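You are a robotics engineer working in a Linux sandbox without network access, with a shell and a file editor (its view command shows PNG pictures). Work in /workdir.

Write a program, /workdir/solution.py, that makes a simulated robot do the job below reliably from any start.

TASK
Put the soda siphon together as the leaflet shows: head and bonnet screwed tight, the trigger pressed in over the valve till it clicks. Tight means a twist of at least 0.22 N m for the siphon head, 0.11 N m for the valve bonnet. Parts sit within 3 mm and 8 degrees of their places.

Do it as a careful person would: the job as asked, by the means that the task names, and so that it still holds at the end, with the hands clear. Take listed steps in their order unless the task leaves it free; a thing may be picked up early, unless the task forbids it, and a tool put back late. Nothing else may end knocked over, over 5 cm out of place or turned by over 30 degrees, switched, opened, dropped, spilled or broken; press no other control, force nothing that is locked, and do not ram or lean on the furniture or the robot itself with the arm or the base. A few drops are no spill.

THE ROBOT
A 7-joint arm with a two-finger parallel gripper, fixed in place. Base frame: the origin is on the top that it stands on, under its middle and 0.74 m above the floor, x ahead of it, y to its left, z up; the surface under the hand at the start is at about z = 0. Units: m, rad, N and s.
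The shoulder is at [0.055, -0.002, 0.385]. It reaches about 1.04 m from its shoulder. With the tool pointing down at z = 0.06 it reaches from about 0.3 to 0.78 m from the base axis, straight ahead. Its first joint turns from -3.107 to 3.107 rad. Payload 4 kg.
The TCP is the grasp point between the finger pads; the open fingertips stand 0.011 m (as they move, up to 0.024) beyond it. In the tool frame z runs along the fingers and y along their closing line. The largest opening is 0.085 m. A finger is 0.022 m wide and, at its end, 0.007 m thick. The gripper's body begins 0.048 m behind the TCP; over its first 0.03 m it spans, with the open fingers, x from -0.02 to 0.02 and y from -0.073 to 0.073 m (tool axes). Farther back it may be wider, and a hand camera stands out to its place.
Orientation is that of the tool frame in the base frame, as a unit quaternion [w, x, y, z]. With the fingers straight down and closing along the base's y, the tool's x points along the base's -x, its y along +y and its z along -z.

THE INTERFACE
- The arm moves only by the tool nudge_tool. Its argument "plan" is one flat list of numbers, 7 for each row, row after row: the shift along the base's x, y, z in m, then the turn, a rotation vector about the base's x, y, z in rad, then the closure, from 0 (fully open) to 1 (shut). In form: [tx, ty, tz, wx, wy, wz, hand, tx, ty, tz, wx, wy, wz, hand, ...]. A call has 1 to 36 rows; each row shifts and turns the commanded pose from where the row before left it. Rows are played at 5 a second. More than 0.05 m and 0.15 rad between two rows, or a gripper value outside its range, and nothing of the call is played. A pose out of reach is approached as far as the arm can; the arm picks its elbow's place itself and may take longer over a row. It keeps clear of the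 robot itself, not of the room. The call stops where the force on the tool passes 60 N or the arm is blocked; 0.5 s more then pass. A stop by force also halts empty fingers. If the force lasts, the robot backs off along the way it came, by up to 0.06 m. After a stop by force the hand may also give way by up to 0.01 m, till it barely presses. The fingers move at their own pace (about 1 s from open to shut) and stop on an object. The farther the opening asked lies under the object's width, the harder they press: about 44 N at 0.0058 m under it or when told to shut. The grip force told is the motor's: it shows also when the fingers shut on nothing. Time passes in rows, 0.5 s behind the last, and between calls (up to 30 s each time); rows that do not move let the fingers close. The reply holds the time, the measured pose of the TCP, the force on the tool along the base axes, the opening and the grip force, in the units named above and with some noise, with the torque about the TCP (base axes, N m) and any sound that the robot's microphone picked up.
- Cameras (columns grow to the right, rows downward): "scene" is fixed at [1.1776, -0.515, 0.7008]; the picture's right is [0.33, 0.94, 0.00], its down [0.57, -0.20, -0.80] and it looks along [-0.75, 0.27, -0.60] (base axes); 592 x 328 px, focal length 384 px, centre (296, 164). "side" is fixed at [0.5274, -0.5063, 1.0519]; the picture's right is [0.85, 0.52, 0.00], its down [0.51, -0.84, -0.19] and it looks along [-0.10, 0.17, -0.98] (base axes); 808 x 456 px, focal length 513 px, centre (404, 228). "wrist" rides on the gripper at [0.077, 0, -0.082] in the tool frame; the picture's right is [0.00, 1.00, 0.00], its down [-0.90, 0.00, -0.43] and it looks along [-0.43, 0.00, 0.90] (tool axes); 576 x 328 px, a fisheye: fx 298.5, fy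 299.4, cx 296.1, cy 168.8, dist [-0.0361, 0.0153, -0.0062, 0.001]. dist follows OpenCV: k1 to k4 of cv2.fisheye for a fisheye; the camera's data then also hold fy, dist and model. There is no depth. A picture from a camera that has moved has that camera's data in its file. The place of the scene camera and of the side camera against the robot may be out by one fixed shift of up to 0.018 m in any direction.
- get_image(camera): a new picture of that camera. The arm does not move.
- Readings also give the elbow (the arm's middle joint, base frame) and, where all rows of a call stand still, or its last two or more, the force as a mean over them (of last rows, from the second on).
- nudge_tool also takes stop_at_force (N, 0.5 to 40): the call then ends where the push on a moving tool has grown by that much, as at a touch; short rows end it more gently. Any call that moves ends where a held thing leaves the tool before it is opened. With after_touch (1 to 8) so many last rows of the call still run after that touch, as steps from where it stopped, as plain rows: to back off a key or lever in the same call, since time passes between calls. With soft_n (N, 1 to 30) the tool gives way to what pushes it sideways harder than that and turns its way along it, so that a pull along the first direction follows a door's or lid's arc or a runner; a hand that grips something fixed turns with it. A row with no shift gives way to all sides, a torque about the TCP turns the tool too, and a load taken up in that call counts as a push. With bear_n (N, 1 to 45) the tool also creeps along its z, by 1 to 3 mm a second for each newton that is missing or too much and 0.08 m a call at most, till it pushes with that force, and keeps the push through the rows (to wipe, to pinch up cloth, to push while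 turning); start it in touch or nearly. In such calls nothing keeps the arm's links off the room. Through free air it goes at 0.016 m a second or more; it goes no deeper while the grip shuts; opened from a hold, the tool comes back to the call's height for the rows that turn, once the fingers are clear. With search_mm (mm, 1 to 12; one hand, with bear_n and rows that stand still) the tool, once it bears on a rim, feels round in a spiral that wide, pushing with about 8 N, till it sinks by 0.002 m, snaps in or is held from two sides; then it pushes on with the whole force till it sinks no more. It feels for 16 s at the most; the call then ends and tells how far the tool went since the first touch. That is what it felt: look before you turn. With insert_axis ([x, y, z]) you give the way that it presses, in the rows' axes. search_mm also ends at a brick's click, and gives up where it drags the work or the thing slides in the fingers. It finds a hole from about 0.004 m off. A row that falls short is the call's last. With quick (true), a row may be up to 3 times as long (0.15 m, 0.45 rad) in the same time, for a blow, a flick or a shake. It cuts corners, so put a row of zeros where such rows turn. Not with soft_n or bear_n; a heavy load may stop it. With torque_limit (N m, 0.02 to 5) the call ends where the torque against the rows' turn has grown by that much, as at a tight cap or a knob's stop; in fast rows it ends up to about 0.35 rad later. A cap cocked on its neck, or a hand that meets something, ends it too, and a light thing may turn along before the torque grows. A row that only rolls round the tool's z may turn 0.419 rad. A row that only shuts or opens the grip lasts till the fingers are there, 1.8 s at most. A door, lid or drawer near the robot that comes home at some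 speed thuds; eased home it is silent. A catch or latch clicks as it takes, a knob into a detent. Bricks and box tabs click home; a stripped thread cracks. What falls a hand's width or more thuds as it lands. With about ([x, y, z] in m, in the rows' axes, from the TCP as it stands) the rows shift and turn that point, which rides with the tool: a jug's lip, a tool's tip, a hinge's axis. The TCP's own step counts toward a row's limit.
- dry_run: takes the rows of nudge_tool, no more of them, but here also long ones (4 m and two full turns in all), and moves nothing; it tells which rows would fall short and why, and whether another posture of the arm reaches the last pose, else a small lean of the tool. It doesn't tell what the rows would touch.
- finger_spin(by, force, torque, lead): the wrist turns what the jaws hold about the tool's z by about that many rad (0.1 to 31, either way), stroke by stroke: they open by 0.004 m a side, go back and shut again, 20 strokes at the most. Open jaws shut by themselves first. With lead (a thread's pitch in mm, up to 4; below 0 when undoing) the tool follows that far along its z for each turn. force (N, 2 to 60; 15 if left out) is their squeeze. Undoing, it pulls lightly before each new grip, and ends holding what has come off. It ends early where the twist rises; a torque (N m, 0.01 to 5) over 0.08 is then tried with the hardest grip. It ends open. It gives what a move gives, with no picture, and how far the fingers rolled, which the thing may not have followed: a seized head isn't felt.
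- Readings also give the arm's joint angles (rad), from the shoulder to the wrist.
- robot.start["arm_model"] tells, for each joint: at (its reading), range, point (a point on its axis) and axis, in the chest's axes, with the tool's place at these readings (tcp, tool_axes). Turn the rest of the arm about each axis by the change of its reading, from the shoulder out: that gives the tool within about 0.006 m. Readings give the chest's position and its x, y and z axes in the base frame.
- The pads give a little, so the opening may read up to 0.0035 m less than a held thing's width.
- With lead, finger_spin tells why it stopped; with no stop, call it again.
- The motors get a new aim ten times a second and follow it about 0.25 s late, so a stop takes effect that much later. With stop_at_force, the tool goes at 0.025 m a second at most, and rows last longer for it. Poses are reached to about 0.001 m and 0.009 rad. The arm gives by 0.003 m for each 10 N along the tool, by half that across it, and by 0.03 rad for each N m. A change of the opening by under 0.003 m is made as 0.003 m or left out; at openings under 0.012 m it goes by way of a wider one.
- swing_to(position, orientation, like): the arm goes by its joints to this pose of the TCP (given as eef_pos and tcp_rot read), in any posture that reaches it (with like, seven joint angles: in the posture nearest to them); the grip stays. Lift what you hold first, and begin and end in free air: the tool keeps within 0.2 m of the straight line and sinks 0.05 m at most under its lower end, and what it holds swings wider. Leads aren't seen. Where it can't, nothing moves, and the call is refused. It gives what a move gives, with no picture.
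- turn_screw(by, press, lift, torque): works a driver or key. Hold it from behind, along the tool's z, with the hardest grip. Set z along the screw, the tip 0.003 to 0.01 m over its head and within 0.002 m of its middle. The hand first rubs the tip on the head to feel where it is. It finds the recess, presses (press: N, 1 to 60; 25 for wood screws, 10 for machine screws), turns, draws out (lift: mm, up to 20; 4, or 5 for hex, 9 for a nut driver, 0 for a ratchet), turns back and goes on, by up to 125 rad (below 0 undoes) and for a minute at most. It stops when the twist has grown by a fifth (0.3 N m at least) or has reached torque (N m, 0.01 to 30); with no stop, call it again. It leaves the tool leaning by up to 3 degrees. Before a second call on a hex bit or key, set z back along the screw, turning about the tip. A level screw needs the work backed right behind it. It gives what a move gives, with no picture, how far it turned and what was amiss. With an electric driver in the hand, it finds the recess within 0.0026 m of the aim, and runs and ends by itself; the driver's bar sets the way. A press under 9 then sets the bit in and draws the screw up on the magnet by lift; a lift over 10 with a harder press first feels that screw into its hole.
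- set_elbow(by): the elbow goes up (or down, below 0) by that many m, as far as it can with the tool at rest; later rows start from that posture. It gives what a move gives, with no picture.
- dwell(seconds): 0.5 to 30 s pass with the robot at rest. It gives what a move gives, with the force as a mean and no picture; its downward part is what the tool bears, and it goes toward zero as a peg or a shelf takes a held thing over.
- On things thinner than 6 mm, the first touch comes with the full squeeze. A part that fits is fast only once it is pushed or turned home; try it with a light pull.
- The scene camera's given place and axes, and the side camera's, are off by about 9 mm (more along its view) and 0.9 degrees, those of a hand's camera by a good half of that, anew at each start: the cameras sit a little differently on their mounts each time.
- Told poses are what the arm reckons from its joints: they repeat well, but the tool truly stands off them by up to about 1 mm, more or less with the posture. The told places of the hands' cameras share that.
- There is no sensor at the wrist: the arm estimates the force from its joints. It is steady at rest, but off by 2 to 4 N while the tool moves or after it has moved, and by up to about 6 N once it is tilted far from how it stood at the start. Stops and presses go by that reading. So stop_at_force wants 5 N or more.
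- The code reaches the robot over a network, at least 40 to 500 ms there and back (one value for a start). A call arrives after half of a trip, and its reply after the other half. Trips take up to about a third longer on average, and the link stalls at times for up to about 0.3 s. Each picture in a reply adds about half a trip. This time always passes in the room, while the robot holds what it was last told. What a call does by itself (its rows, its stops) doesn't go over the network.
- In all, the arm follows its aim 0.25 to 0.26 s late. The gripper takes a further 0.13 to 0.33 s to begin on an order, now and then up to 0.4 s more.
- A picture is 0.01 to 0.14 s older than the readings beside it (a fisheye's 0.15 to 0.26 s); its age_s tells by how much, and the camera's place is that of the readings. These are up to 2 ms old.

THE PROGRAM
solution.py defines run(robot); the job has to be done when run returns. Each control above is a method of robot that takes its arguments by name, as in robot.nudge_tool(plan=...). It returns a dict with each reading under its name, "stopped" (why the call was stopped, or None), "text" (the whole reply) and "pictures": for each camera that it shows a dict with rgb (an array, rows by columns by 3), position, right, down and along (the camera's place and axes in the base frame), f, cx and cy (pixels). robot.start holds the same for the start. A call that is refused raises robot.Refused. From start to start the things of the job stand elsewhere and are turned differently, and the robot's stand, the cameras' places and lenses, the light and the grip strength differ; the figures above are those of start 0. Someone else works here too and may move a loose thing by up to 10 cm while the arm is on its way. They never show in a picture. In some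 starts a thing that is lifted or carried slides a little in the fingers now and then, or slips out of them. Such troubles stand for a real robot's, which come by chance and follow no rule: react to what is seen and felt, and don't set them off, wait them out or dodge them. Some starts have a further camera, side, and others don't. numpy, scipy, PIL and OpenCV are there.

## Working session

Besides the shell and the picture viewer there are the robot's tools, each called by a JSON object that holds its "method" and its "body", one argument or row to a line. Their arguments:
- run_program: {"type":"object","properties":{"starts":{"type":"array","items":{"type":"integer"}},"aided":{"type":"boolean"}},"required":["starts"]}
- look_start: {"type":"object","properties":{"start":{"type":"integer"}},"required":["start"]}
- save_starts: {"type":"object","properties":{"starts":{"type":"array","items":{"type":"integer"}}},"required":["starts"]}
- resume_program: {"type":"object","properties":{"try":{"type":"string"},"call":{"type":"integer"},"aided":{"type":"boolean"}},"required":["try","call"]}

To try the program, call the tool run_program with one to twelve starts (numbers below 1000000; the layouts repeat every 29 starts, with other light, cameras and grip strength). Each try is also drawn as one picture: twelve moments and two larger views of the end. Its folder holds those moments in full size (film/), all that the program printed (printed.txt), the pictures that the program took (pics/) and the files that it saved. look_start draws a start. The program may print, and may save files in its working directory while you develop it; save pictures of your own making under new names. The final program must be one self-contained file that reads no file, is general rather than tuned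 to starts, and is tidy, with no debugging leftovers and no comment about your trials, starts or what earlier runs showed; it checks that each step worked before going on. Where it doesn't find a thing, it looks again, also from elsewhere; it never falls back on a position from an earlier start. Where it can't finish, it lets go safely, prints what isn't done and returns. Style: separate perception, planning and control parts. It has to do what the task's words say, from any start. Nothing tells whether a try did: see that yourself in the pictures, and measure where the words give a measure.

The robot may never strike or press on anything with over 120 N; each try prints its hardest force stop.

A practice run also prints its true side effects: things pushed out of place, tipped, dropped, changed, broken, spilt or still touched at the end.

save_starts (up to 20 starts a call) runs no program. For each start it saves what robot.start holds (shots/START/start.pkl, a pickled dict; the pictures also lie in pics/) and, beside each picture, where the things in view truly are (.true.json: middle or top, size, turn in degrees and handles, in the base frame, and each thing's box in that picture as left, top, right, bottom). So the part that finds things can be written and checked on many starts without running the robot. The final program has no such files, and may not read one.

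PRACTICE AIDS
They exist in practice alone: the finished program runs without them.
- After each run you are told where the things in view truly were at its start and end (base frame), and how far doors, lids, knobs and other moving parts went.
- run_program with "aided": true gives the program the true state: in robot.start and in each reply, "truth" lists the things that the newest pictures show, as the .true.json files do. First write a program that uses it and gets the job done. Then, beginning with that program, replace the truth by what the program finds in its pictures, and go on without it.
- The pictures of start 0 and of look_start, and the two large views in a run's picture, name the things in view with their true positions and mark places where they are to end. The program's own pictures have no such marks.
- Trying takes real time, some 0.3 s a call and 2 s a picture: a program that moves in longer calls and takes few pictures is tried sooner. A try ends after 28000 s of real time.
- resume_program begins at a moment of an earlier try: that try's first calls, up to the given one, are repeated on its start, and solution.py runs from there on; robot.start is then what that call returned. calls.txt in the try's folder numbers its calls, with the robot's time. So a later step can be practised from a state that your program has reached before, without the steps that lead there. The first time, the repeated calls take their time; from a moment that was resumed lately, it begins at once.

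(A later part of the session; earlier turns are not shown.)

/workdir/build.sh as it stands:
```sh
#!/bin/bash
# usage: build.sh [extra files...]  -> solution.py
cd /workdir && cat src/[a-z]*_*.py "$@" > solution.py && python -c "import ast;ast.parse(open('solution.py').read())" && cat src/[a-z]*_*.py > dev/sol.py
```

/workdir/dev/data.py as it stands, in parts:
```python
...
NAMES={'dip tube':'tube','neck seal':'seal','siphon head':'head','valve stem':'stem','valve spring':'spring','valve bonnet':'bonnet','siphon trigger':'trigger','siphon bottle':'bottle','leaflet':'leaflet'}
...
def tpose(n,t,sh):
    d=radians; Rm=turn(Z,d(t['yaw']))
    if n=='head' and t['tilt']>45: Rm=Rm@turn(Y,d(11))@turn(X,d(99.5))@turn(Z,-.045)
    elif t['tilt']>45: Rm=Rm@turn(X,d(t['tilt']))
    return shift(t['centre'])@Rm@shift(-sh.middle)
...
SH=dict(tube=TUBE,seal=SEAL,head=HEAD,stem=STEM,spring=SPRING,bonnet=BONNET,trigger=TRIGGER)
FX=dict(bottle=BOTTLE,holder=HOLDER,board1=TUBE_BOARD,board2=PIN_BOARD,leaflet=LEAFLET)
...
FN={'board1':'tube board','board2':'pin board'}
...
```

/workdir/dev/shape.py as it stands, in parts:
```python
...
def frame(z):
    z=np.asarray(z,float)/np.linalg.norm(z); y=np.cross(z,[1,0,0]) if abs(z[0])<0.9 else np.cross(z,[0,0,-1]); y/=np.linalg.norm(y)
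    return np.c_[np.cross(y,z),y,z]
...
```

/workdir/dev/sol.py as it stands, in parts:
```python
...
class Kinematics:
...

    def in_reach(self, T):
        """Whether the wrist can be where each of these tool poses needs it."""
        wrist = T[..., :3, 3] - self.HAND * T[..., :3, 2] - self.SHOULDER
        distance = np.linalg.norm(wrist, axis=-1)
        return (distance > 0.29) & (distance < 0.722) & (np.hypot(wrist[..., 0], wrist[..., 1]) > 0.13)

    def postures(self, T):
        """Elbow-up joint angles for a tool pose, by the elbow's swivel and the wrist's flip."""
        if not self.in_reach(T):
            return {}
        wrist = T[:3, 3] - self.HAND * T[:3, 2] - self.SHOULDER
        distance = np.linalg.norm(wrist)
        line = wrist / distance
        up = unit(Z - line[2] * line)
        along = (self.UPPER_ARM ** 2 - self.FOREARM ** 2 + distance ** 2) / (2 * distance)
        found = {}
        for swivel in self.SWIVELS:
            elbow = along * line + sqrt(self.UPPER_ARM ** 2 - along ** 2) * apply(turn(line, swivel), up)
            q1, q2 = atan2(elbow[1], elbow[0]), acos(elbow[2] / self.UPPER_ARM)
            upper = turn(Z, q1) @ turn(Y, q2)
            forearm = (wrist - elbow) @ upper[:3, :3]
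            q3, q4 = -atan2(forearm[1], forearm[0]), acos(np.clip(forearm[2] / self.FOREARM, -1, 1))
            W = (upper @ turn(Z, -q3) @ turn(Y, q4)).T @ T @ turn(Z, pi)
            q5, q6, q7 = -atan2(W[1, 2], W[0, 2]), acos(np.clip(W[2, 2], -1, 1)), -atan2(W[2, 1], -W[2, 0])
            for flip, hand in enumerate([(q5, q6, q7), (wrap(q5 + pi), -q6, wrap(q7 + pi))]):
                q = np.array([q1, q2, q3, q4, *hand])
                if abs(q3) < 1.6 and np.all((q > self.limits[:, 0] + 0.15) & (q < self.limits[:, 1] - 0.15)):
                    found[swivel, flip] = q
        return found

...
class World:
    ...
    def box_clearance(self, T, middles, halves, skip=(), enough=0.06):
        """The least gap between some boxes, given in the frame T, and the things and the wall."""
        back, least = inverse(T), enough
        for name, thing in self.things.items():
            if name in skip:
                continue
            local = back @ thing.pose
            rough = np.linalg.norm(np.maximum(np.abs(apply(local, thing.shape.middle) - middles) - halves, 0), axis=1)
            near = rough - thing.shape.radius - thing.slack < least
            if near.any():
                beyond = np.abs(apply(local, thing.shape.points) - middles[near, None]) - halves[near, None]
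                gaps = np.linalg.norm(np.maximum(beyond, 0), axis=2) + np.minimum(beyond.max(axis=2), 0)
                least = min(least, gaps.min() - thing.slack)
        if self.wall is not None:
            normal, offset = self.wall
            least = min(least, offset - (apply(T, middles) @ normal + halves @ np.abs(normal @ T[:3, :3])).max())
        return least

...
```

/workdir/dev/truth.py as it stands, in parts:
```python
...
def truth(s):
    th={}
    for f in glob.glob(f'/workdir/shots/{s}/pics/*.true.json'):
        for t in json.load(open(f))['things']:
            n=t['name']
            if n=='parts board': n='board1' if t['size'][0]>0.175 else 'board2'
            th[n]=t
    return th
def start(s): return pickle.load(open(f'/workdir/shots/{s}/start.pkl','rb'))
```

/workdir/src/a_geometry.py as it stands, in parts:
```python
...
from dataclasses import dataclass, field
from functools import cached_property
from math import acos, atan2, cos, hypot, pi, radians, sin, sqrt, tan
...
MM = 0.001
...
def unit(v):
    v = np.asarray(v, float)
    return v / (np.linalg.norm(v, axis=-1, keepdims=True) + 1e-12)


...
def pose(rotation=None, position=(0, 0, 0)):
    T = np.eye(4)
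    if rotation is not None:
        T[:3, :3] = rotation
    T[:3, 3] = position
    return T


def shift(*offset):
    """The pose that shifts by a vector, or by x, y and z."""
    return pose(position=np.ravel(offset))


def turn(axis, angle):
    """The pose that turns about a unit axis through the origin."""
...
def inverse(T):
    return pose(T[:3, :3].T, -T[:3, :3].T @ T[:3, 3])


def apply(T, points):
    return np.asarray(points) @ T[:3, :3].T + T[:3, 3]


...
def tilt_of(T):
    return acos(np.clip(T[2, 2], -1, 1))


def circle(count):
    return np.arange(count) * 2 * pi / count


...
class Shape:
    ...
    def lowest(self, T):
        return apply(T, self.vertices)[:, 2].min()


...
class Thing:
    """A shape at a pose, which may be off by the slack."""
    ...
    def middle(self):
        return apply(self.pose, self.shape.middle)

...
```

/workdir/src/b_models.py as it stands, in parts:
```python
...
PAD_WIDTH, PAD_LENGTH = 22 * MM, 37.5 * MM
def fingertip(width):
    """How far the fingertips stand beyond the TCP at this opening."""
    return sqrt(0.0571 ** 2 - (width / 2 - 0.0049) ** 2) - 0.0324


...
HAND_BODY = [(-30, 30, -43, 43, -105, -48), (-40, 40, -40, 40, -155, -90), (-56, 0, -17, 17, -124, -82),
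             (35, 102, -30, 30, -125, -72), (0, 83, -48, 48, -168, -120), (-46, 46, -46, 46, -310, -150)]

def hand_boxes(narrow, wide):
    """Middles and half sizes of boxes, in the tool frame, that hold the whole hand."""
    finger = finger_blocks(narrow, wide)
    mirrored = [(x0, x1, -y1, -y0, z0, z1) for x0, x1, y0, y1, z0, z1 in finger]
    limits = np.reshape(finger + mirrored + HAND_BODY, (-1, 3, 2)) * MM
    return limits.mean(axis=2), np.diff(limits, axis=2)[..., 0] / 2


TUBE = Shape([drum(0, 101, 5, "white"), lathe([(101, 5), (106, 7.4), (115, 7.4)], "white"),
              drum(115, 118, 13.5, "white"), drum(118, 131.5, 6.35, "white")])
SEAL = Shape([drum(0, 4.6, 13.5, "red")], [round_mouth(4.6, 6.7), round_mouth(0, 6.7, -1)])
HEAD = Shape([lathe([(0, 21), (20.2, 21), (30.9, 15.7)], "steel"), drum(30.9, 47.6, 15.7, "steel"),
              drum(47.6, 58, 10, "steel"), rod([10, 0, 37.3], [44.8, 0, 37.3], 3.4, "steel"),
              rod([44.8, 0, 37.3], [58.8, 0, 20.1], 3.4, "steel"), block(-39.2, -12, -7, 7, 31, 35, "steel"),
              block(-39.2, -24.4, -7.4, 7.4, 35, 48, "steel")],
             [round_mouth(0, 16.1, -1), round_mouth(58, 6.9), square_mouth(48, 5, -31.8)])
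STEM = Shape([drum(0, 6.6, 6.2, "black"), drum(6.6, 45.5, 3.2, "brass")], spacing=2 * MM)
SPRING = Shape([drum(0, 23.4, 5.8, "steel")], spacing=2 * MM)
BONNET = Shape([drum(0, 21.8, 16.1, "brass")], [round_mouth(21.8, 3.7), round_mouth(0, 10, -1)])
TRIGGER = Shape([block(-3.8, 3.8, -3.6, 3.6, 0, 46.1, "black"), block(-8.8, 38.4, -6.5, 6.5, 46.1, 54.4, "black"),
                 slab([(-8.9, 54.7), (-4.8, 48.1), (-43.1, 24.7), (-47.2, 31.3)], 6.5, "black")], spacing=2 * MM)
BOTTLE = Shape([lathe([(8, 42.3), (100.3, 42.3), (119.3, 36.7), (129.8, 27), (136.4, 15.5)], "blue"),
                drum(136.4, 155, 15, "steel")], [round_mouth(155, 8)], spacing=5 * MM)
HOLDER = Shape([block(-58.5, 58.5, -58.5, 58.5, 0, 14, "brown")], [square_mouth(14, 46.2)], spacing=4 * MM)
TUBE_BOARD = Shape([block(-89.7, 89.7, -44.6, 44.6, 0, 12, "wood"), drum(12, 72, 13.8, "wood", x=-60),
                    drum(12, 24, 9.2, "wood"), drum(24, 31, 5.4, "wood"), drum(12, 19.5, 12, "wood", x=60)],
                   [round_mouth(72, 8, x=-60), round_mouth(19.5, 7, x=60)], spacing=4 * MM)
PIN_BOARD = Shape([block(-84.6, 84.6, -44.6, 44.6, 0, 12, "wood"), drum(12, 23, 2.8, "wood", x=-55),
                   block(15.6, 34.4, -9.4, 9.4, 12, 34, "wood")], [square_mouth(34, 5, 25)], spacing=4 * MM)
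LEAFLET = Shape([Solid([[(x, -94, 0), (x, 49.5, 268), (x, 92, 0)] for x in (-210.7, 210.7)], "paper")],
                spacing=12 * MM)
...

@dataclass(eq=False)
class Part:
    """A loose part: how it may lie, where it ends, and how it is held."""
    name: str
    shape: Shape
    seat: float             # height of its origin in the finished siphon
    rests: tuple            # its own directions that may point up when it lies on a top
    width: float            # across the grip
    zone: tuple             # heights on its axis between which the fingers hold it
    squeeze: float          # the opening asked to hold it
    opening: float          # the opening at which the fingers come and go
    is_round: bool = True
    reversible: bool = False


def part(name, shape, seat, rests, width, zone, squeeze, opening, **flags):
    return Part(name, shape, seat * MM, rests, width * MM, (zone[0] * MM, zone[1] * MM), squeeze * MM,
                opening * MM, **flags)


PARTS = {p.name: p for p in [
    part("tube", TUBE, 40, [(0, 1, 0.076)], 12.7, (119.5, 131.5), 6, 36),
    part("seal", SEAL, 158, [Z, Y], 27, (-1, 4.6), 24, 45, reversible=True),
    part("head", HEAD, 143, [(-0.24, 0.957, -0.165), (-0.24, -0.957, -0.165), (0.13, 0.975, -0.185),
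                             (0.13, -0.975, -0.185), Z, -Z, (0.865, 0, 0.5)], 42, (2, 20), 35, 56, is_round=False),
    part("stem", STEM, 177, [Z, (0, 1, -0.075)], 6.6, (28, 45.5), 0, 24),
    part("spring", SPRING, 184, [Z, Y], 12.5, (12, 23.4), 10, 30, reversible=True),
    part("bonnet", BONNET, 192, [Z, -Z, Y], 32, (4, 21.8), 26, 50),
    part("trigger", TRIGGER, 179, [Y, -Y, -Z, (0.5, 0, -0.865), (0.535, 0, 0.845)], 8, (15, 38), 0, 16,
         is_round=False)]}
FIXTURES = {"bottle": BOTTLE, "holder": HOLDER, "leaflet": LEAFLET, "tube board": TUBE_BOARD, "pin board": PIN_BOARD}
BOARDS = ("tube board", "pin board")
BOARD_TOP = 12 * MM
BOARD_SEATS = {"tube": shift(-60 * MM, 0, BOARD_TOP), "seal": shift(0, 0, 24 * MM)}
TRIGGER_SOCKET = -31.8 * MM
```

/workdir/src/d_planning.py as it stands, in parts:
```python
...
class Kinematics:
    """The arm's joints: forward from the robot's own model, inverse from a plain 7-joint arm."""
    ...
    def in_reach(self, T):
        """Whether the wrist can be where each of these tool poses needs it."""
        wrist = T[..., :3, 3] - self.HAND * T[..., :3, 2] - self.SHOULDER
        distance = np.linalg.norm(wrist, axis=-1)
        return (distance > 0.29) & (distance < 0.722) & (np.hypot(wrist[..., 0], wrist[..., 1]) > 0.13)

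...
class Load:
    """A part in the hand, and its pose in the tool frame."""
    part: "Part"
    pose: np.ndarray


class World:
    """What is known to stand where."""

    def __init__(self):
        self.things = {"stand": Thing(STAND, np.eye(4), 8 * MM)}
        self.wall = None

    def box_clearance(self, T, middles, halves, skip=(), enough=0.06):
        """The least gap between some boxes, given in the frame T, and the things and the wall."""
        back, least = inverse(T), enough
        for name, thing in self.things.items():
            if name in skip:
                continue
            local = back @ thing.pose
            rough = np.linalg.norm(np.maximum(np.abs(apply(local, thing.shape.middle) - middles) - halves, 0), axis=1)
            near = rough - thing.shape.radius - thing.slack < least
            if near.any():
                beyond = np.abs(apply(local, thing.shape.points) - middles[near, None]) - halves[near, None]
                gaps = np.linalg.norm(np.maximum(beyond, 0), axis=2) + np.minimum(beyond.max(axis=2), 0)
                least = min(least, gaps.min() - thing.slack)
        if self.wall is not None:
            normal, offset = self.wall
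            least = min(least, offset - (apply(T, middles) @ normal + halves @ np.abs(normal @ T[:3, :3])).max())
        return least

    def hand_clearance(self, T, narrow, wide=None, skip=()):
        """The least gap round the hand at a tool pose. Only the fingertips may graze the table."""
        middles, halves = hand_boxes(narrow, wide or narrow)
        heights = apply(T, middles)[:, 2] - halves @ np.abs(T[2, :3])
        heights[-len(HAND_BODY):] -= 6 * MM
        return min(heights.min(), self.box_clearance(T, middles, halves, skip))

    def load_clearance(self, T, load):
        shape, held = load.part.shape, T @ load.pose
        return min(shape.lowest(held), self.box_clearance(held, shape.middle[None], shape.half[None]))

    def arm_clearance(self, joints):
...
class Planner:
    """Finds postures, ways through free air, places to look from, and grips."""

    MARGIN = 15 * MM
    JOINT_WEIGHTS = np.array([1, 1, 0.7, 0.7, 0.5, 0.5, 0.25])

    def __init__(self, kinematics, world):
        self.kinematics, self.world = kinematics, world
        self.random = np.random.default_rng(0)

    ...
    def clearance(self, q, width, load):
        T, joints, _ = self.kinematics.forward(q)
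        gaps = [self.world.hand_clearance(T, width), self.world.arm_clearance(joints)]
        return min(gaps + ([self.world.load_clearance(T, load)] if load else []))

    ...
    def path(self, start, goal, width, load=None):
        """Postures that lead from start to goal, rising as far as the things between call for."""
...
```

```bash
cd /workdir; python - <<'E'
s=open('src/b_models.py').read()
a=s.index('@dataclass(eq=False)\nclass Part:')
s=s[:a]+'''@dataclass(eq=False)
class Hold:
    """A stretch of a part that the fingers may pinch. It runs along the z axis of its frame; sizes in m."""
    width: float            # across the grip
    low: float              # the fingers keep above this
    high: float
    squeeze: float          # the opening asked to hold it
    opening: float          # the opening at which the fingers come and go
    sides: int = 24         # from how many sides the hand may come
    frame: np.ndarray = field(default_factory=lambda: np.eye(4))
    cost: float = 0


@dataclass(eq=False)
class Part:
    """A loose part. The heights are those of its origin on the siphon's axis, in m."""
    name: str
    shape: Shape
    entry: float            # where it would first touch if it came down askew
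    release: float          # where the fingers let it go
    seat: float             # where it ends
    rests: list             # its own directions that may point up when it lies on a top
    holds: list
    is_round: bool = True
    reversible: bool = False


def mm(*lengths):
    return [length * MM for length in lengths]


HEAD_BODY = Hold(*mm(31.4, 34, 47.6, 0, 42), sides=2, cost=0.3)
PARTS = {part.name: part for part in [
    Part("tube", TUBE, *mm(155, 40, 40), [(0, 1, 0.076)], [Hold(*mm(12.7, 119.5, 131.5, 6, 36))]),
    Part("seal", SEAL, *mm(172, 164, 158), [Z, Y], [Hold(*mm(27, -1, 4.6, 24, 45))], reversible=True),
    Part("head", HEAD, *mm(158, 149, 143),
         [(-0.24, 0.957, -0.165), (-0.24, -0.957, -0.165), (0.13, 0.975, -0.185), (0.13, -0.975, -0.185), Z, -Z,
          (0.865, 0, 0.5)], [Hold(*mm(42, 1, 20, 35, 56)), HEAD_BODY], is_round=False),
    Part("stem", STEM, *mm(201, 177, 177), [Z, (0, 1, -0.075)], [Hold(*mm(6.6, 27.5, 45.5, 0, 24))]),
    Part("spring", SPRING, *mm(223, 191, 184), [Z, Y], [Hold(*mm(12.5, 12, 23.4, 10, 30))], reversible=True),
    Part("bonnet", BONNET, *mm(223, 195, 192), [Z, -Z, Y], [Hold(*mm(32, 4, 21.8, 26, 50))]),
    Part("trigger", TRIGGER, *mm(191, 186, 179), [Y, -Y, -Z, (0.5, 0, -0.865), (0.535, 0, 0.845)],
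         [Hold(*mm(8, 14, 44, 0, 16), sides=2, frame=turn(Z, pi / 2)),
          Hold(*mm(8.3, 12, 38, 0, 20), sides=2, frame=shift(0, 0, 50.2 * MM) @ turn(Y, pi / 2) @ turn(Z, pi / 2),
               cost=1.0)], is_round=False)]}
TRIGGER_SOCKET = shift(-31.8 * MM, 0, PARTS["trigger"].seat - PARTS["head"].seat)

FIXTURES = {"bottle": BOTTLE, "holder": HOLDER, "leaflet": LEAFLET, "tube board": TUBE_BOARD, "pin board": PIN_BOARD}
BOARDS = ("pin board", "tube board")
BOARD_TOP = 12 * MM
BOARD_SEATS = {"tube": shift(-60 * MM, 0, BOARD_TOP), "seal": shift(0, 0, 24 * MM)}
'''
open('src/b_models.py','w').write(s)

s=open('src/d_planning.py').read()
s=s.replace('''    part: "Part"
    pose: np.ndarray
''','''    part: Part
    pose: np.ndarray
''')
s=s.replace('''        self.wall = None
''','''        self.wall = None
        self.unknown_below = 0.3
''',1)
s=s.replace('''        heights = apply(T, middles)[:, 2] - halves @ np.abs(T[2, :3])
''','''        heights = apply(T, middles)[:, 2] - halves @ np.abs(T[2, :3]) - self.unknown_below
''')
s=s.replace('''                beyond = np.abs(apply(local, thing.shape.points) - middles[near, None]) - halves[near, None]
                gaps = np.linalg.norm(np.maximum(beyond, 0), axis=2) + np.minimum(beyond.max(axis=2), 0)
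                least = min(least, gaps.min() - thing.slack)
''','''                least = min(least, box_gap(apply(local, thing.shape.points), middles[near], halves[near]) - thing.slack)
''')
s=s.replace('''class World:''','''def box_gap(points, middles, halves):
    """The least gap between some points and some boxes; negative where a point is inside."""
    beyond = np.abs(points - middles[:, None]) - halves[:, None]
    return (np.linalg.norm(np.maximum(beyond, 0), axis=2) + np.minimum(beyond.max(axis=2), 0)).min()


class World:''')
s=s.replace("Finds postures, ways through free air, places to look from, and grips.","Finds postures, ways through free air and places to look from.")
open('src/d_planning.py','w').write(s)
E
cat > src/d2_handling.py <<'E'


@dataclass(eq=False)
class Grip:
    """A way to hold a part: the tool's pose in the part's frame."""
    hold: Hold
    tool: np.ndarray
    cost: float
    family: tuple           # grips that differ only by a few mm share this


BACK_OFF = 50 * MM


def pinch(hold, lean, back, up):
    """The tool's pose in a hold's frame, and how long a stretch lies between the pads.

    The hand leans from the hold's axis toward its x axis. A corner of the pads lies at the
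    hold's low end; back and up draw the hand away from there, across and along the axis.
    """
    acute = min(lean, pi - lean)
    forward, across = np.array([-sin(acute), -cos(acute)]), np.array([cos(acute), -sin(acute)])
    corner = np.array([back - np.interp(acute, np.radians([0, 20, 45, 70, 90]), mm(-11, -7, 0, 3, 6)), hold.low + up])
    tip = corner - PAD_WIDTH / 2 * across
    line = np.c_[np.zeros(50), np.linspace(hold.low, hold.high, 50)] - tip
    between = (np.abs(line @ across) < PAD_WIDTH / 2) & (line @ forward < 0) & (line @ forward > -PAD_LENGTH)
    u, v = tip - fingertip(hold.width) * forward
    if lean > pi / 2:
        v = hold.low + hold.high - v
    return shift(u, 0, v) @ turn(Y, pi + lean), between.mean() * (hold.high - hold.low)


@cache
def grips_of(part):
    """All the grips by which the hand can close on a part without touching the rest of it."""
    grips, leans = [], np.radians([0, 15, 30, 45, 60, 72, 85, 95, 108, 120, 135, 150, 165, 180])
    for hold in part.holds:
        boxes = hand_boxes(hold.width + 2 * MM, hold.opening)
        for lean, back, up in itertools.product(leans, mm(0, 2, 4, 6, 8), mm(0, 2, 5, 11)):
            tool, stretch = pinch(hold, lean, back, up)
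            share = stretch / min(hold.high - hold.low, 18 * MM)
            if share < 0.35 or (back and abs(cos(lean)) > 0.9):
                continue
            cost = hold.cost + 2 * max(0, 1 - share) + 40 * back + 20 * up
            for flip in (0, pi):
                free = None
                for side in circle(hold.sides):
                    T = hold.frame @ turn(Z, side) @ tool @ turn(Z, flip)
                    if free is None or not part.is_round:
                        points = apply(inverse(T), part.shape.points)
                        free = box_gap(np.vstack([points, points + 10 * MM * Z]), *boxes) > 0.3 * MM
                    if free:
                        grips.append(Grip(hold, T, cost, (hold, lean, flip, side)))
    return sorted(grips, key=lambda grip: grip.cost)


@dataclass
class Transfer:
    """A planned pick and place: the part's poses, and the arm's postures on the way to each."""
    grip: Grip
    source: np.ndarray
    target: np.ndarray
    lift: float
    pick_posture: np.ndarray
    place_posture: np.ndarray
    cost: float


class Handler:
    """Plans how a part gets from where it lies to where it is wanted."""

    def __init__(self, planner):
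        self.planner, self.world = planner, planner.world

    @staticmethod
    def lean_cost(T):
        return 0.9 * (1 + T[2, 2])

    def dock(self, part, T, hold, ways, near):
        """Cost and posture for the hand at a pose that it gets to, or leaves, from the ways' other poses."""
        kinematics, world, skip = self.planner.kinematics, self.world, (part.name,)
        if not kinematics.in_reach(np.array([T, *ways])).all():
            return None
        gap = world.hand_clearance(T, hold.width, hold.opening, skip)
        if gap < 0.2 * MM:
            return None
        for way in ways:
            for share in (0.3, 0.65, 1):
                between = pose(T[:3, :3], T[:3, 3] + share * (way - T)[:3, 3])
                if world.hand_clearance(between, hold.width, hold.opening, skip) < share * 2 * MM:
                    return None
        found = self.planner.posture([*ways, T], near)
        if not found:
            return None
        room = world.box_clearance(T, *np.array(hand_boxes(hold.width, hold.opening))[:, -len(HAND_BODY):], skip)
        return found[0] + self.lean_cost(T) + 60 * max(0, 20 * MM - room) + 150 * max(0, 1.5 * MM - gap), found[1]

    def lift_for(self, part, source):
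        """How far a part goes straight up: out of any socket, and clear of its neighbours."""
        load = Load(part, np.eye(4))
        others = World.without(self.world, part.name)
        return next((lift for lift in mm(30, 50, 80, 110, 140)
                     if others.load_clearance(shift(0, 0, lift) @ source, load) > 12 * MM), 50 * MM)

    def picks(self, part, source, near):
        """Cost, grip, the part's pose as that grip takes it, lift and posture, for the grips that can take it."""
        grips, lift, found = grips_of(part), self.lift_for(part, source), {}
        for T in [source] + [source @ shift(2 * part.shape.middle) @ turn(X, pi)] * part.reversible:
            tools = T @ np.array([grip.tool for grip in grips])
            likely = self.planner.kinematics.in_reach(tools) & (tools[:, 2, 2] < -0.15)
            for i in np.flatnonzero(likely):
                grip, tool = grips[i], tools[i]
                if (grip.family, id(T)) not in found:
                    ways = [tool @ shift(0, 0, -BACK_OFF), shift(0, 0, lift) @ tool]
                    docked = self.dock(part, tool, grip.hold, ways, near)
                    if docked:
                        found[grip.family, id(T)] = (grip.cost + docked[0], grip, T, lift, docked[1])
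        return sorted(found.values(), key=lambda pick: pick[0])

    def place(self, part, grip, targets, rise, near):
        """Cost, target and posture for the best of some costed targets that a grip can put the part at."""
        tools = np.array([T for _, T in targets]) @ grip.tool
        best = None
        for i in np.flatnonzero(self.planner.kinematics.in_reach(tools)):
            (extra, target), tool = targets[i], tools[i]
            if best is None or extra + self.lean_cost(tool) < best[0]:
                ways = [shift(0, 0, rise) @ tool, tool @ shift(0, 0, -BACK_OFF)]
                docked = self.dock(part, tool, grip.hold, ways, near)
                if docked:
                    cost = docked[0] + extra + 0.3 * max(0, -tool[2, 0])
                    best = min(best or (np.inf,), (cost, target, docked[1]), key=lambda choice: choice[0])
        return best

    def transfer(self, part, picks, targets, rise, tries=12):
        """The cheapest way from one of the picks to one of the costed targets, or None."""
        best, failed = None, set()
        for cost, grip, source, lift, posture in picks:
            kind = (*grip.family[:3], grip.cost) if part.is_round else grip
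            if tries == 0 or (best and cost + self.lean_cost(targets[0][1] @ grip.tool) > best.cost):
                tries -= bool(tries)
                continue
            placed = kind not in failed and self.place(part, grip, targets, rise, posture)
            if not placed:
                failed.add(kind)
                continue
            tries -= 1
            if best is None or cost + placed[0] < best.cost:
                best = Transfer(grip, source, placed[1], lift, posture, placed[2], cost + placed[0])
        return best

    def stopover(self, part, source, picks, spots, targets, rise):
        """A way to lay a part down on a free spot, so that it can be taken from there to one of the targets."""
        rests = sorted(part.rests, key=lambda up: -unit(up) @ source[2, :3])
        anyhow = None
        for spot, up in itertools.product(spots, rests):
            resting, inward = part.shape.resting(up), atan2(-spot[1], -spot[0])
            top = atan2(resting[1, 2], resting[0, 2])
            upright = part.is_round and abs(up[2]) == 1
            for yaw in [0] if upright else np.radians([0, 45, -45, 90, -90, 135, -135, 180]):
                laid = shift(spot) @ turn(Z, inward - top + yaw) @ resting
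                there = self.transfer(part, picks, [(0, laid @ turn(Z, a)) for a in circle(24 if part.is_round else 1)],
                                      40 * MM, tries=3)
                if not there:
                    continue
                if self.transfer(part, self.picks(part, laid, there.place_posture), targets, rise, tries=1):
                    return there
                if anyhow is None or (up is not rests[0] and anyhow[0] is rests[0]):
                    anyhow = up, there
                if yaw == 0 and up is rests[0] and unit(up)[2] < -0.4:
                    break
        return anyhow and anyhow[1]
E
python - <<'E'
s=open('/workdir/src/a_geometry.py').read()
s=s.replace("from functools import cached_property","from functools import cache, cached_property")
open('/workdir/src/a_geometry.py','w').write(s)
s=open('/workdir/src/d_planning.py').read()
s=s.replace('''    def load_clearance(self, T, load):
        shape, held = load.part.shape, T @ load.pose
        return min(shape.lowest(held), self.box_clearance(held, shape.middle[None], shape.half[None]))
''','''    def part_clearance(self, part, T):
        """The least gap round a part at a pose."""
        shape = part.shape
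        return min(shape.lowest(T), self.box_clearance(T, shape.middle[None], shape.half[None], (part.name,)))
''').replace("[self.world.load_clearance(T, load)]","[self.world.part_clearance(load.part, T @ load.pose)]")
open('/workdir/src/d_planning.py','w').write(s)
s=open('/workdir/src/d2_handling.py').read()
s=s.replace('''        load = Load(part, np.eye(4))
        others = World.without(self.world, part.name)
''','').replace("others.load_clearance(shift(0, 0, lift) @ source, load)","self.world.part_clearance(part, shift(0, 0, lift) @ source)")
open('/workdir/src/d2_handling.py','w').write(s)
E
mv src/d_planning.py src/d1_planning.py; ./build.sh
cat > tmp/p1.py <<'E'
import sys; sys.path[:0]=['dev','tmp']
from data import *
BJ=json.load(open('dev/bottles.json'))
for p in PARTS.values():
    t0=time.time(); g=grips_of(p); print(p.name,len(g),len({x.family for x in g}),round(time.time()-t0,1))
def setup(s):
    st=TR.start(s); w=World(); w.unknown_below=0; kin=Kinematics(st); pl=Planner(kin,w); h=Handler(pl); T=TR.truth(s)
    bx,by,byaw=BJ[str(s)]; B=shift(bx,by,0)@turn(Z,radians(byaw))
    w.things['bottle']=Thing(BOTTLE,B); w.things['holder']=Thing(HOLDER,B); w.things['leaflet']=Thing(LEAFLET,B@shift(0,0.28,0),0.004); w.wall=(B[:3,1],B[:3,1]@B[:3,3]+0.45)
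    for n,t in T.items():
        n=NAMES.get(n,n)
        if n in SH: P=tpose(n,t,SH[n]); w.things[n]=Thing(SH[n],shift(0,0,max(0,-SH[n].lowest(P)))@P)
        elif n!='bottle': P=tpose(n,t,FX[n]); P[2,3]=0; w.things[FN.get(n,n)]=Thing(FX[n],P)
    return st,w,pl,h,B
if __name__=='__main__':
  for s in map(int,sys.argv[1].split(',')):
    st,w,pl,h,B=setup(s); q=pl.posture([shift(B[0,3],B[1,3],.3)@turn(X,pi)],np.array(st['joint angles']))[1]; out=[]
    for n,p in PARTS.items():
        t0=time.time(); S=B@shift(-.0318*(n=='trigger'),0,p.release); targets=[(0,S@turn(Z,a)) for a in circle(1 if n=='trigger' else 24)]; rise=p.entry-p.release+.012
        if n in w.things:
            src=w.things[n].pose; picks=h.picks(p,src,q); tr=h.transfer(p,picks,targets,rise); tag=''
            if not tr:
                tr=h.stopover(p,src,picks,[apply(B,[x,-.13,0]) for x in (-.13,.13)],targets,rise); tag='*'
            out.append(f"{n[:4]}{tag} "+(f"a{np.degrees(tr.grip.family[1]):.0f} t{np.degrees(pi-tilt_of(tr.source@tr.grip.tool)):.0f} g{tr.grip.cost:.1f} c{tr.cost:.1f}" if tr else f'NONE({len(picks)})')+f' {time.time()-t0:.0f}s')
        w.things[n]=Thing(p.shape,B@shift(-.0318*(n=='trigger'),0,p.seat))
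    print(s,' | '.join(out),flush=True)
E
OMP_NUM_THREADS=1 timeout 500 python tmp/p1.py 0,1,2
```

```text
tube 2448 336 0.6
seal 2208 672 0.1
head 4660 464 39.9
stem 6192 576 0.4
spring 4896 672 0.2
bonnet 7200 672 0.5
trigger 920 84 6.8
0 tube a0 t0 g0.0 c0.7 14s | seal a45 t45 g0.0 c1.5 17s | head a72 t31 g0.0 c2.0 4s | stem a15 t15 g0.2 c1.0 17s | spri a0 t0 g0.0 c0.5 20s | bonn a15 t15 g0.2 c1.2 10s | trig* a120 t30 g1.2 c3.2 30s
1 tube a0 t0 g0.0 c0.6 6s | seal a45 t45 g0.0 c1.4 6s | head a72 t27 g0.1 c2.0 12s | stem* a108 t13 g1.2 c2.8 5s | spri a15 t15 g0.4 c1.2 20s | bonn a15 t15 g0.2 c0.9 7s | trig* a30 t62 g1.0 c3.5 5s
2 tube a15 t15 g0.4 c1.1 11s | seal a45 t45 g0.0 c1.4 14s | head a85 t20 g0.0 c2.3 6s | stem a0 t0 g0.0 c0.9 10s | spri a0 t0 g0.0 c0.6 13s | bonn a30 t30 g0.3 c1.3 4s | trig* a120 t30 g1.2 c3.5 13s
```

```bash
cd /workdir; cat > src/d2_handling.py <<'E'


BACK_OFF = 50 * MM


@dataclass(eq=False)
class Grip:
    """A way to hold a part: the tool's pose in the part's frame."""
    part: Part
    hold: Hold
    tool: np.ndarray
    cost: float
    style: tuple            # the same for grips that differ only in the side that the hand comes from

    @cached_property
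    def is_free(self):
        """Whether the hand can come and close without touching the rest of the part."""
        points = apply(inverse(self.tool), self.part.shape.points)
        boxes = hand_boxes(self.hold.width + 2 * MM, self.hold.opening)
        return box_gap(np.vstack([points, points + 10 * MM * Z]), *boxes, 1 * MM) > 0.3 * MM


def pinch(hold, lean, back, up):
    """The tool's pose in a hold's frame, and how long a stretch lies between the pads.

    The hand leans from the hold's axis toward its x axis. A corner of the pads lies at the
    hold's low end; back and up draw the hand away from there, across and along the axis.
    """
    acute = min(lean, pi - lean)
    forward, across = np.array([-sin(acute), -cos(acute)]), np.array([cos(acute), -sin(acute)])
    corner = np.array([back - np.interp(acute, np.radians([0, 20, 45, 70, 90]), mm(-11, -7, 0, 3, 6)), hold.low + up])
    tip = corner - PAD_WIDTH / 2 * across
    line = np.c_[np.zeros(50), np.linspace(hold.low, hold.high, 50)] - tip
    between = (np.abs(line @ across) < PAD_WIDTH / 2) & (line @ forward <= 0) & (line @ forward > -PAD_LENGTH)
    u, v = tip - fingertip(hold.width) * forward
    if lean > pi / 2:
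        v = hold.low + hold.high - v
    return shift(u, 0, v) @ turn(Y, pi + lean), between.mean() * (hold.high - hold.low)


@cache
def grips_of(part):
    """A part's grips, their tool poses and their costs, which grow as the pads hold less of it."""
    grips, leans = [], np.radians([0, 15, 30, 45, 60, 72, 85, 95, 108, 120, 135, 150, 165, 180])
    for hold, lean, back, up in itertools.product(part.holds, leans, mm(0, 2, 4, 6, 8), mm(0, 2, 5, 11)):
        tool, stretch = pinch(hold, lean, back, up)
        share = stretch / min(hold.high - hold.low, 18 * MM)
        if share > 0.35 and not (back and abs(cos(lean)) > 0.9):
            cost = hold.cost + 2 * max(0, 1 - share) + 40 * back + 20 * up
            grips += [Grip(part, hold, hold.frame @ turn(Z, side) @ tool @ turn(Z, flip), cost, (lean, back, up, flip))
                      for flip in (0, pi) for side in circle(hold.sides)]
    return grips, np.array([grip.tool for grip in grips]), np.array([grip.cost for grip in grips])


@dataclass
class Transfer:
    """A planned pick and place: the part's poses, and the arm's postures on the way to each."""
    grip: Grip
    source: np.ndarray
    target: np.ndarray
    lift: float
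    pick_posture: np.ndarray
    place_posture: np.ndarray
    cost: float


class Handler:
    """Plans how a part gets from where it lies to where it is wanted."""

    def __init__(self, planner):
        self.planner, self.world, self.kinematics = planner, planner.world, planner.kinematics

    def rough_costs(self, tools, rise):
        """What it costs at least to have the hand at each of these poses; infinite where it can't be."""
        middles, halves = hand_boxes(0, 0)
        heights = tools[..., 2, 3, None] + tools[..., 2, :3] @ middles.T - np.abs(tools[..., 2, :3]) @ halves.T
        possible = heights.min(axis=-1) > -3 * MM
        for way in (tools, tools @ shift(0, 0, -BACK_OFF), shift(0, 0, rise) @ tools):
            possible &= self.kinematics.in_reach(way)
        stretch = np.abs(np.linalg.norm(self.kinematics.wrist(tools), axis=-1) - 0.52)
        return np.where(possible, 0.9 * (1 + tools[..., 2, 2]) + 2 * np.maximum(stretch - 0.12, 0), np.inf)

    def dock(self, grip, T, ways, near):
        """Further cost and posture for the hand at a pose that it comes to from one way and leaves by another."""
        hold, skip = grip.hold, (grip.part.name,)
        gap = self.world.hand_clearance(T, hold.width, hold.opening, skip)
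        if gap < 0.2 * MM:
            return None
        for way, share in itertools.product(ways, (0.4, 1)):
            between = pose(T[:3, :3], T[:3, 3] + share * (way - T)[:3, 3])
            if self.world.hand_clearance(between, hold.width, hold.opening, skip) < share * 2 * MM:
                return None
        found = self.planner.posture([*ways, T], near)
        if not found:
            return None
        middles, halves = (boxes[4 - len(HAND_BODY) - 4:] for boxes in hand_boxes(hold.width, hold.opening))
        room = self.world.box_clearance(T, middles, halves, skip)
        return found[0] + 60 * max(0, 20 * MM - room) + 150 * max(0, 1.5 * MM - gap), found[1]

    def lift_for(self, part, source):
        """How far a part goes straight up: out of any socket, and clear of its neighbours."""
        return next((lift for lift in mm(30, 50, 80, 110, 140)
                     if self.world.part_clearance(part, shift(0, 0, lift) @ source) > 12 * MM), 50 * MM)

    def place(self, grip, targets, costs, rise, near):
        """Cost, target and posture for about the best of some targets that a grip can put its part at."""
        tools, found = targets @ grip.tool, []
        costs = costs + self.rough_costs(tools, rise) + 0.3 * np.maximum(0, -tools[:, 2, 0])
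        for i in np.argsort(costs)[:np.isfinite(costs).sum()]:
            docked = self.dock(grip, tools[i], [shift(0, 0, rise) @ tools[i], tools[i] @ shift(0, 0, -BACK_OFF)], near)
            found += [(costs[i] + docked[0], targets[i], docked[1])] if docked else []
            if len(found) == 4:
                break
        return min(found, key=lambda choice: choice[0], default=None)

    def transfer(self, part, source, targets, costs, rise, near, tries=12):
        """About the cheapest way from a pose to one of some targets, or None. It comes down by the rise."""
        grips, tools, grip_costs = grips_of(part)
        targets, lift = np.array(targets), self.lift_for(part, source)
        sources = np.array([source] + [source @ shift(2 * part.shape.middle) @ turn(X, pi)] * part.reversible)
        picking = grip_costs + self.rough_costs(sources[:, None] @ tools, lift)
        rough = np.full(picking.shape, np.inf)
        for i in np.flatnonzero(np.isfinite(picking).any(axis=0)):
            if i == 0 or not part.is_round or np.isinf(rough[:, i - 1]).all() or grips[i - 1].style != grips[i].style:
                placing = (costs + self.rough_costs(targets @ tools[i], rise)).min()
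            rough[:, i] = picking[:, i] + placing
        rough += self.planner.random.uniform(0, 0.02, rough.shape)
        best, unplaceable = None, set()
        for k, i in zip(*np.unravel_index(np.argsort(rough, axis=None)[:np.isfinite(rough).sum()], rough.shape)):
            grip, tool = grips[i], sources[k] @ tools[i]
            kind = grip.style if part.is_round else grip
            if best and (tries <= 0 or rough[k, i] > best.cost):
                break
            if kind in unplaceable or not grip.is_free:
                continue
            picked = self.dock(grip, tool, [tool @ shift(0, 0, -BACK_OFF), shift(0, 0, lift) @ tool], near)
            if not picked or (best and rough[k, i] + picked[0] > best.cost):
                tries -= 0.1 * bool(best)
                continue
            placed = self.place(grip, targets, costs, rise, picked[1])
            if not placed:
                unplaceable.add(kind)
                continue
            tries -= 1
            cost = picking[k, i] + picked[0] + placed[0]
            if best is None or cost < best.cost:
                best = Transfer(grip, sources[k], placed[1], lift, picked[1], placed[2], cost)
        return best

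    def stopover(self, part, source, spots, targets, costs, rise, near):
        """A way to lay a part down on a free spot, so that it can be taken from there to one of the targets."""
        rests = sorted(part.rests, key=lambda up: -unit(up) @ source[2, :3])
        anyhow = None
        for spot, up in itertools.product(spots, rests):
            resting, inward = part.shape.resting(up), atan2(-spot[1], -spot[0])
            top = atan2(resting[1, 2], resting[0, 2])
            upright = part.is_round and abs(up[2]) == 1
            for yaw in [0] if upright else np.radians([0, 45, -45, 90, -90, 135, -135, 180]):
                laid = shift(spot) @ turn(Z, inward - top + yaw) @ resting
                onward = self.transfer(part, laid, targets, costs, rise, near, tries=1)
                if onward or (anyhow is None and up is not rests[0]):
                    alike = [laid @ turn(Z, a) for a in circle(24 if part.is_round else 1)]
                    there = self.transfer(part, source, alike, 0, 40 * MM, near, tries=4)
                    if there and onward:
                        return there
                    anyhow = anyhow or there
        return anyhow
E
python - <<'E'
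s=open('/workdir/src/d2_handling.py').read()
s=s.replace("boxes[4 - len(HAND_BODY) - 4:]","boxes[-len(HAND_BODY):]")
open('/workdir/src/d2_handling.py','w').write(s)
s=open('/workdir/src/d1_planning.py').read()
s=s.replace('''def box_gap(points, middles, halves):
    """The least gap between some points and some boxes; negative where a point is inside."""
    beyond = np.abs(points - middles[:, None]) - halves[:, None]
    return (np.linalg.norm(np.maximum(beyond, 0), axis=2) + np.minimum(beyond.max(axis=2), 0)).min()
''','''def box_gap(points, middles, halves, enough):
    """The least gap, up to enough, between some points and some boxes; negative where a point is inside."""
    x, y, z = points.T
    for (mx, my, mz), (hx, hy, hz) in zip(middles, halves):
        dx, dy, dz = np.abs(x - mx) - hx, np.abs(y - my) - hy, np.abs(z - mz) - hz
        widest = np.maximum(np.maximum(dx, dy), dz)
        least = widest.min()
        if 0 < least < enough:
            near = widest < enough
            least = sqrt((np.maximum([dx[near], dy[near], dz[near]], 0) ** 2).sum(axis=0).min())
        enough = min(enough, least)
    return enough
''')
s=s.replace("""                least = min(least, box_gap(apply(local, thing.shape.points), middles[near], halves[near]) - thing.slack)
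""","""                points = apply(local, thing.shape.points)
                least = box_gap(points, middles[near], halves[near], least + thing.slack) - thing.slack
""")
s=s.replace('''    def in_reach(self, T):
        """Whether the wrist can be where each of these tool poses needs it."""
        wrist = T[..., :3, 3] - self.HAND * T[..., :3, 2] - self.SHOULDER
''','''    def wrist(self, T):
        """Where each of these tool poses needs the wrist, seen from the shoulder."""
        return T[..., :3, 3] - self.HAND * T[..., :3, 2] - self.SHOULDER

    def in_reach(self, T):
        wrist = self.wrist(T)
''').replace("        wrist = T[:3, 3] - self.HAND * T[:3, 2] - self.SHOULDER\n","        wrist = self.wrist(T)\n")
s=s.replace('''            if name in skip:
                continue
            local''','''            if name in skip or np.linalg.norm(thing.middle - T[:3, 3]) > thing.shape.radius + extent:
                continue
            local''').replace('''        back, least = inverse(T), enough
''','''        back, least = inverse(T), enough
        extent = np.linalg.norm(np.abs(middles) + halves, axis=1).max() + enough
''')
open('/workdir/src/d1_planning.py','w').write(s)
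s=open('/workdir/src/b_models.py').read()
s=s.replace("def hand_boxes(narrow, wide):","@lru_cache(maxsize=64)\ndef hand_boxes(narrow, wide):")
open('/workdir/src/b_models.py','w').write(s)
s=open('/workdir/src/a_geometry.py').read()
s=s.replace("import cache, cached_property","import cache, cached_property, lru_cache")
open('/workdir/src/a_geometry.py','w').write(s)
s=open('/workdir/tmp/p1.py').read()
s=s.replace("print(p.name,len(g),len({x.family for x in g}),round(time.time()-t0,1))","")
s=s.replace("targets=[(0,S@turn(Z,a)) for","targets=[S@turn(Z,a) for").replace("picks=h.picks(p,src,q); tr=h.transfer(p,picks,targets,rise)","tr=h.transfer(p,src,targets,0,rise,q)").replace("h.stopover(p,src,picks,[apply(B,[x,-.13,0]) for x in (-.13,.13)],targets,rise)","h.stopover(p,src,[apply(B,[x,-.13,0]) for x in (-.13,.13)],targets,0,rise,q)").replace("tr.grip.family[1]","tr.grip.style[0]").replace("f'NONE({len(picks)})'","'NONE'")
open('/workdir/tmp/p1.py','w').write(s)
E
./build.sh; OMP_NUM_THREADS=1 timeout 500 python tmp/p1.py 0,1,2,3,4
```

```text
0 tube a0 t0 g0.0 c0.8 0s | seal a0 t0 g0.0 c1.3 0s | head a85 t20 g0.0 c2.1 0s | stem a15 t15 g0.2 c1.1 0s | spri a0 t0 g0.0 c0.6 0s | bonn a15 t15 g0.2 c1.3 0s | trig* a120 t30 g1.6 c4.4 17s
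1 tube a0 t0 g0.0 c0.7 0s | seal a0 t0 g0.0 c1.4 0s | head a85 t14 g0.0 c2.0 0s | stem* a108 t13 g1.2 c3.0 0s | spri a0 t0 g0.0 c1.8 0s | bonn a15 t15 g0.2 c0.9 0s | trig* a30 t62 g1.0 c3.6 21s
2 tube a45 t45 g0.0 c1.4 0s | seal a45 t45 g0.0 c1.4 0s | head a72 t31 g0.0 c2.3 0s | stem a0 t0 g0.0 c0.9 0s | spri a0 t0 g0.0 c0.7 0s | bonn a30 t30 g0.3 c1.4 0s | trig* a120 t30 g1.2 c3.5 13s
3 tube a15 t15 g0.4 c1.2 0s | seal a0 t0 g0.0 c1.3 0s | head a95 t5 g0.0 c2.3 0s | stem a0 t0 g0.0 c1.2 0s | spri a0 t0 g0.0 c1.6 0s | bonn a0 t0 g0.0 c1.6 0s | trig* a72 t18 g1.2 c3.8 24s
4 tube a45 t45 g0.0 c1.5 0s | seal a45 t45 g0.0 c1.4 0s | head a95 t5 g0.0 c2.2 0s | stem a0 t0 g0.0 c0.5 0s | spri a15 t15 g0.4 c1.3 0s | bonn a0 t0 g0.0 c0.6 0s | trig* a72 t18 g1.2 c5.1 15s
```

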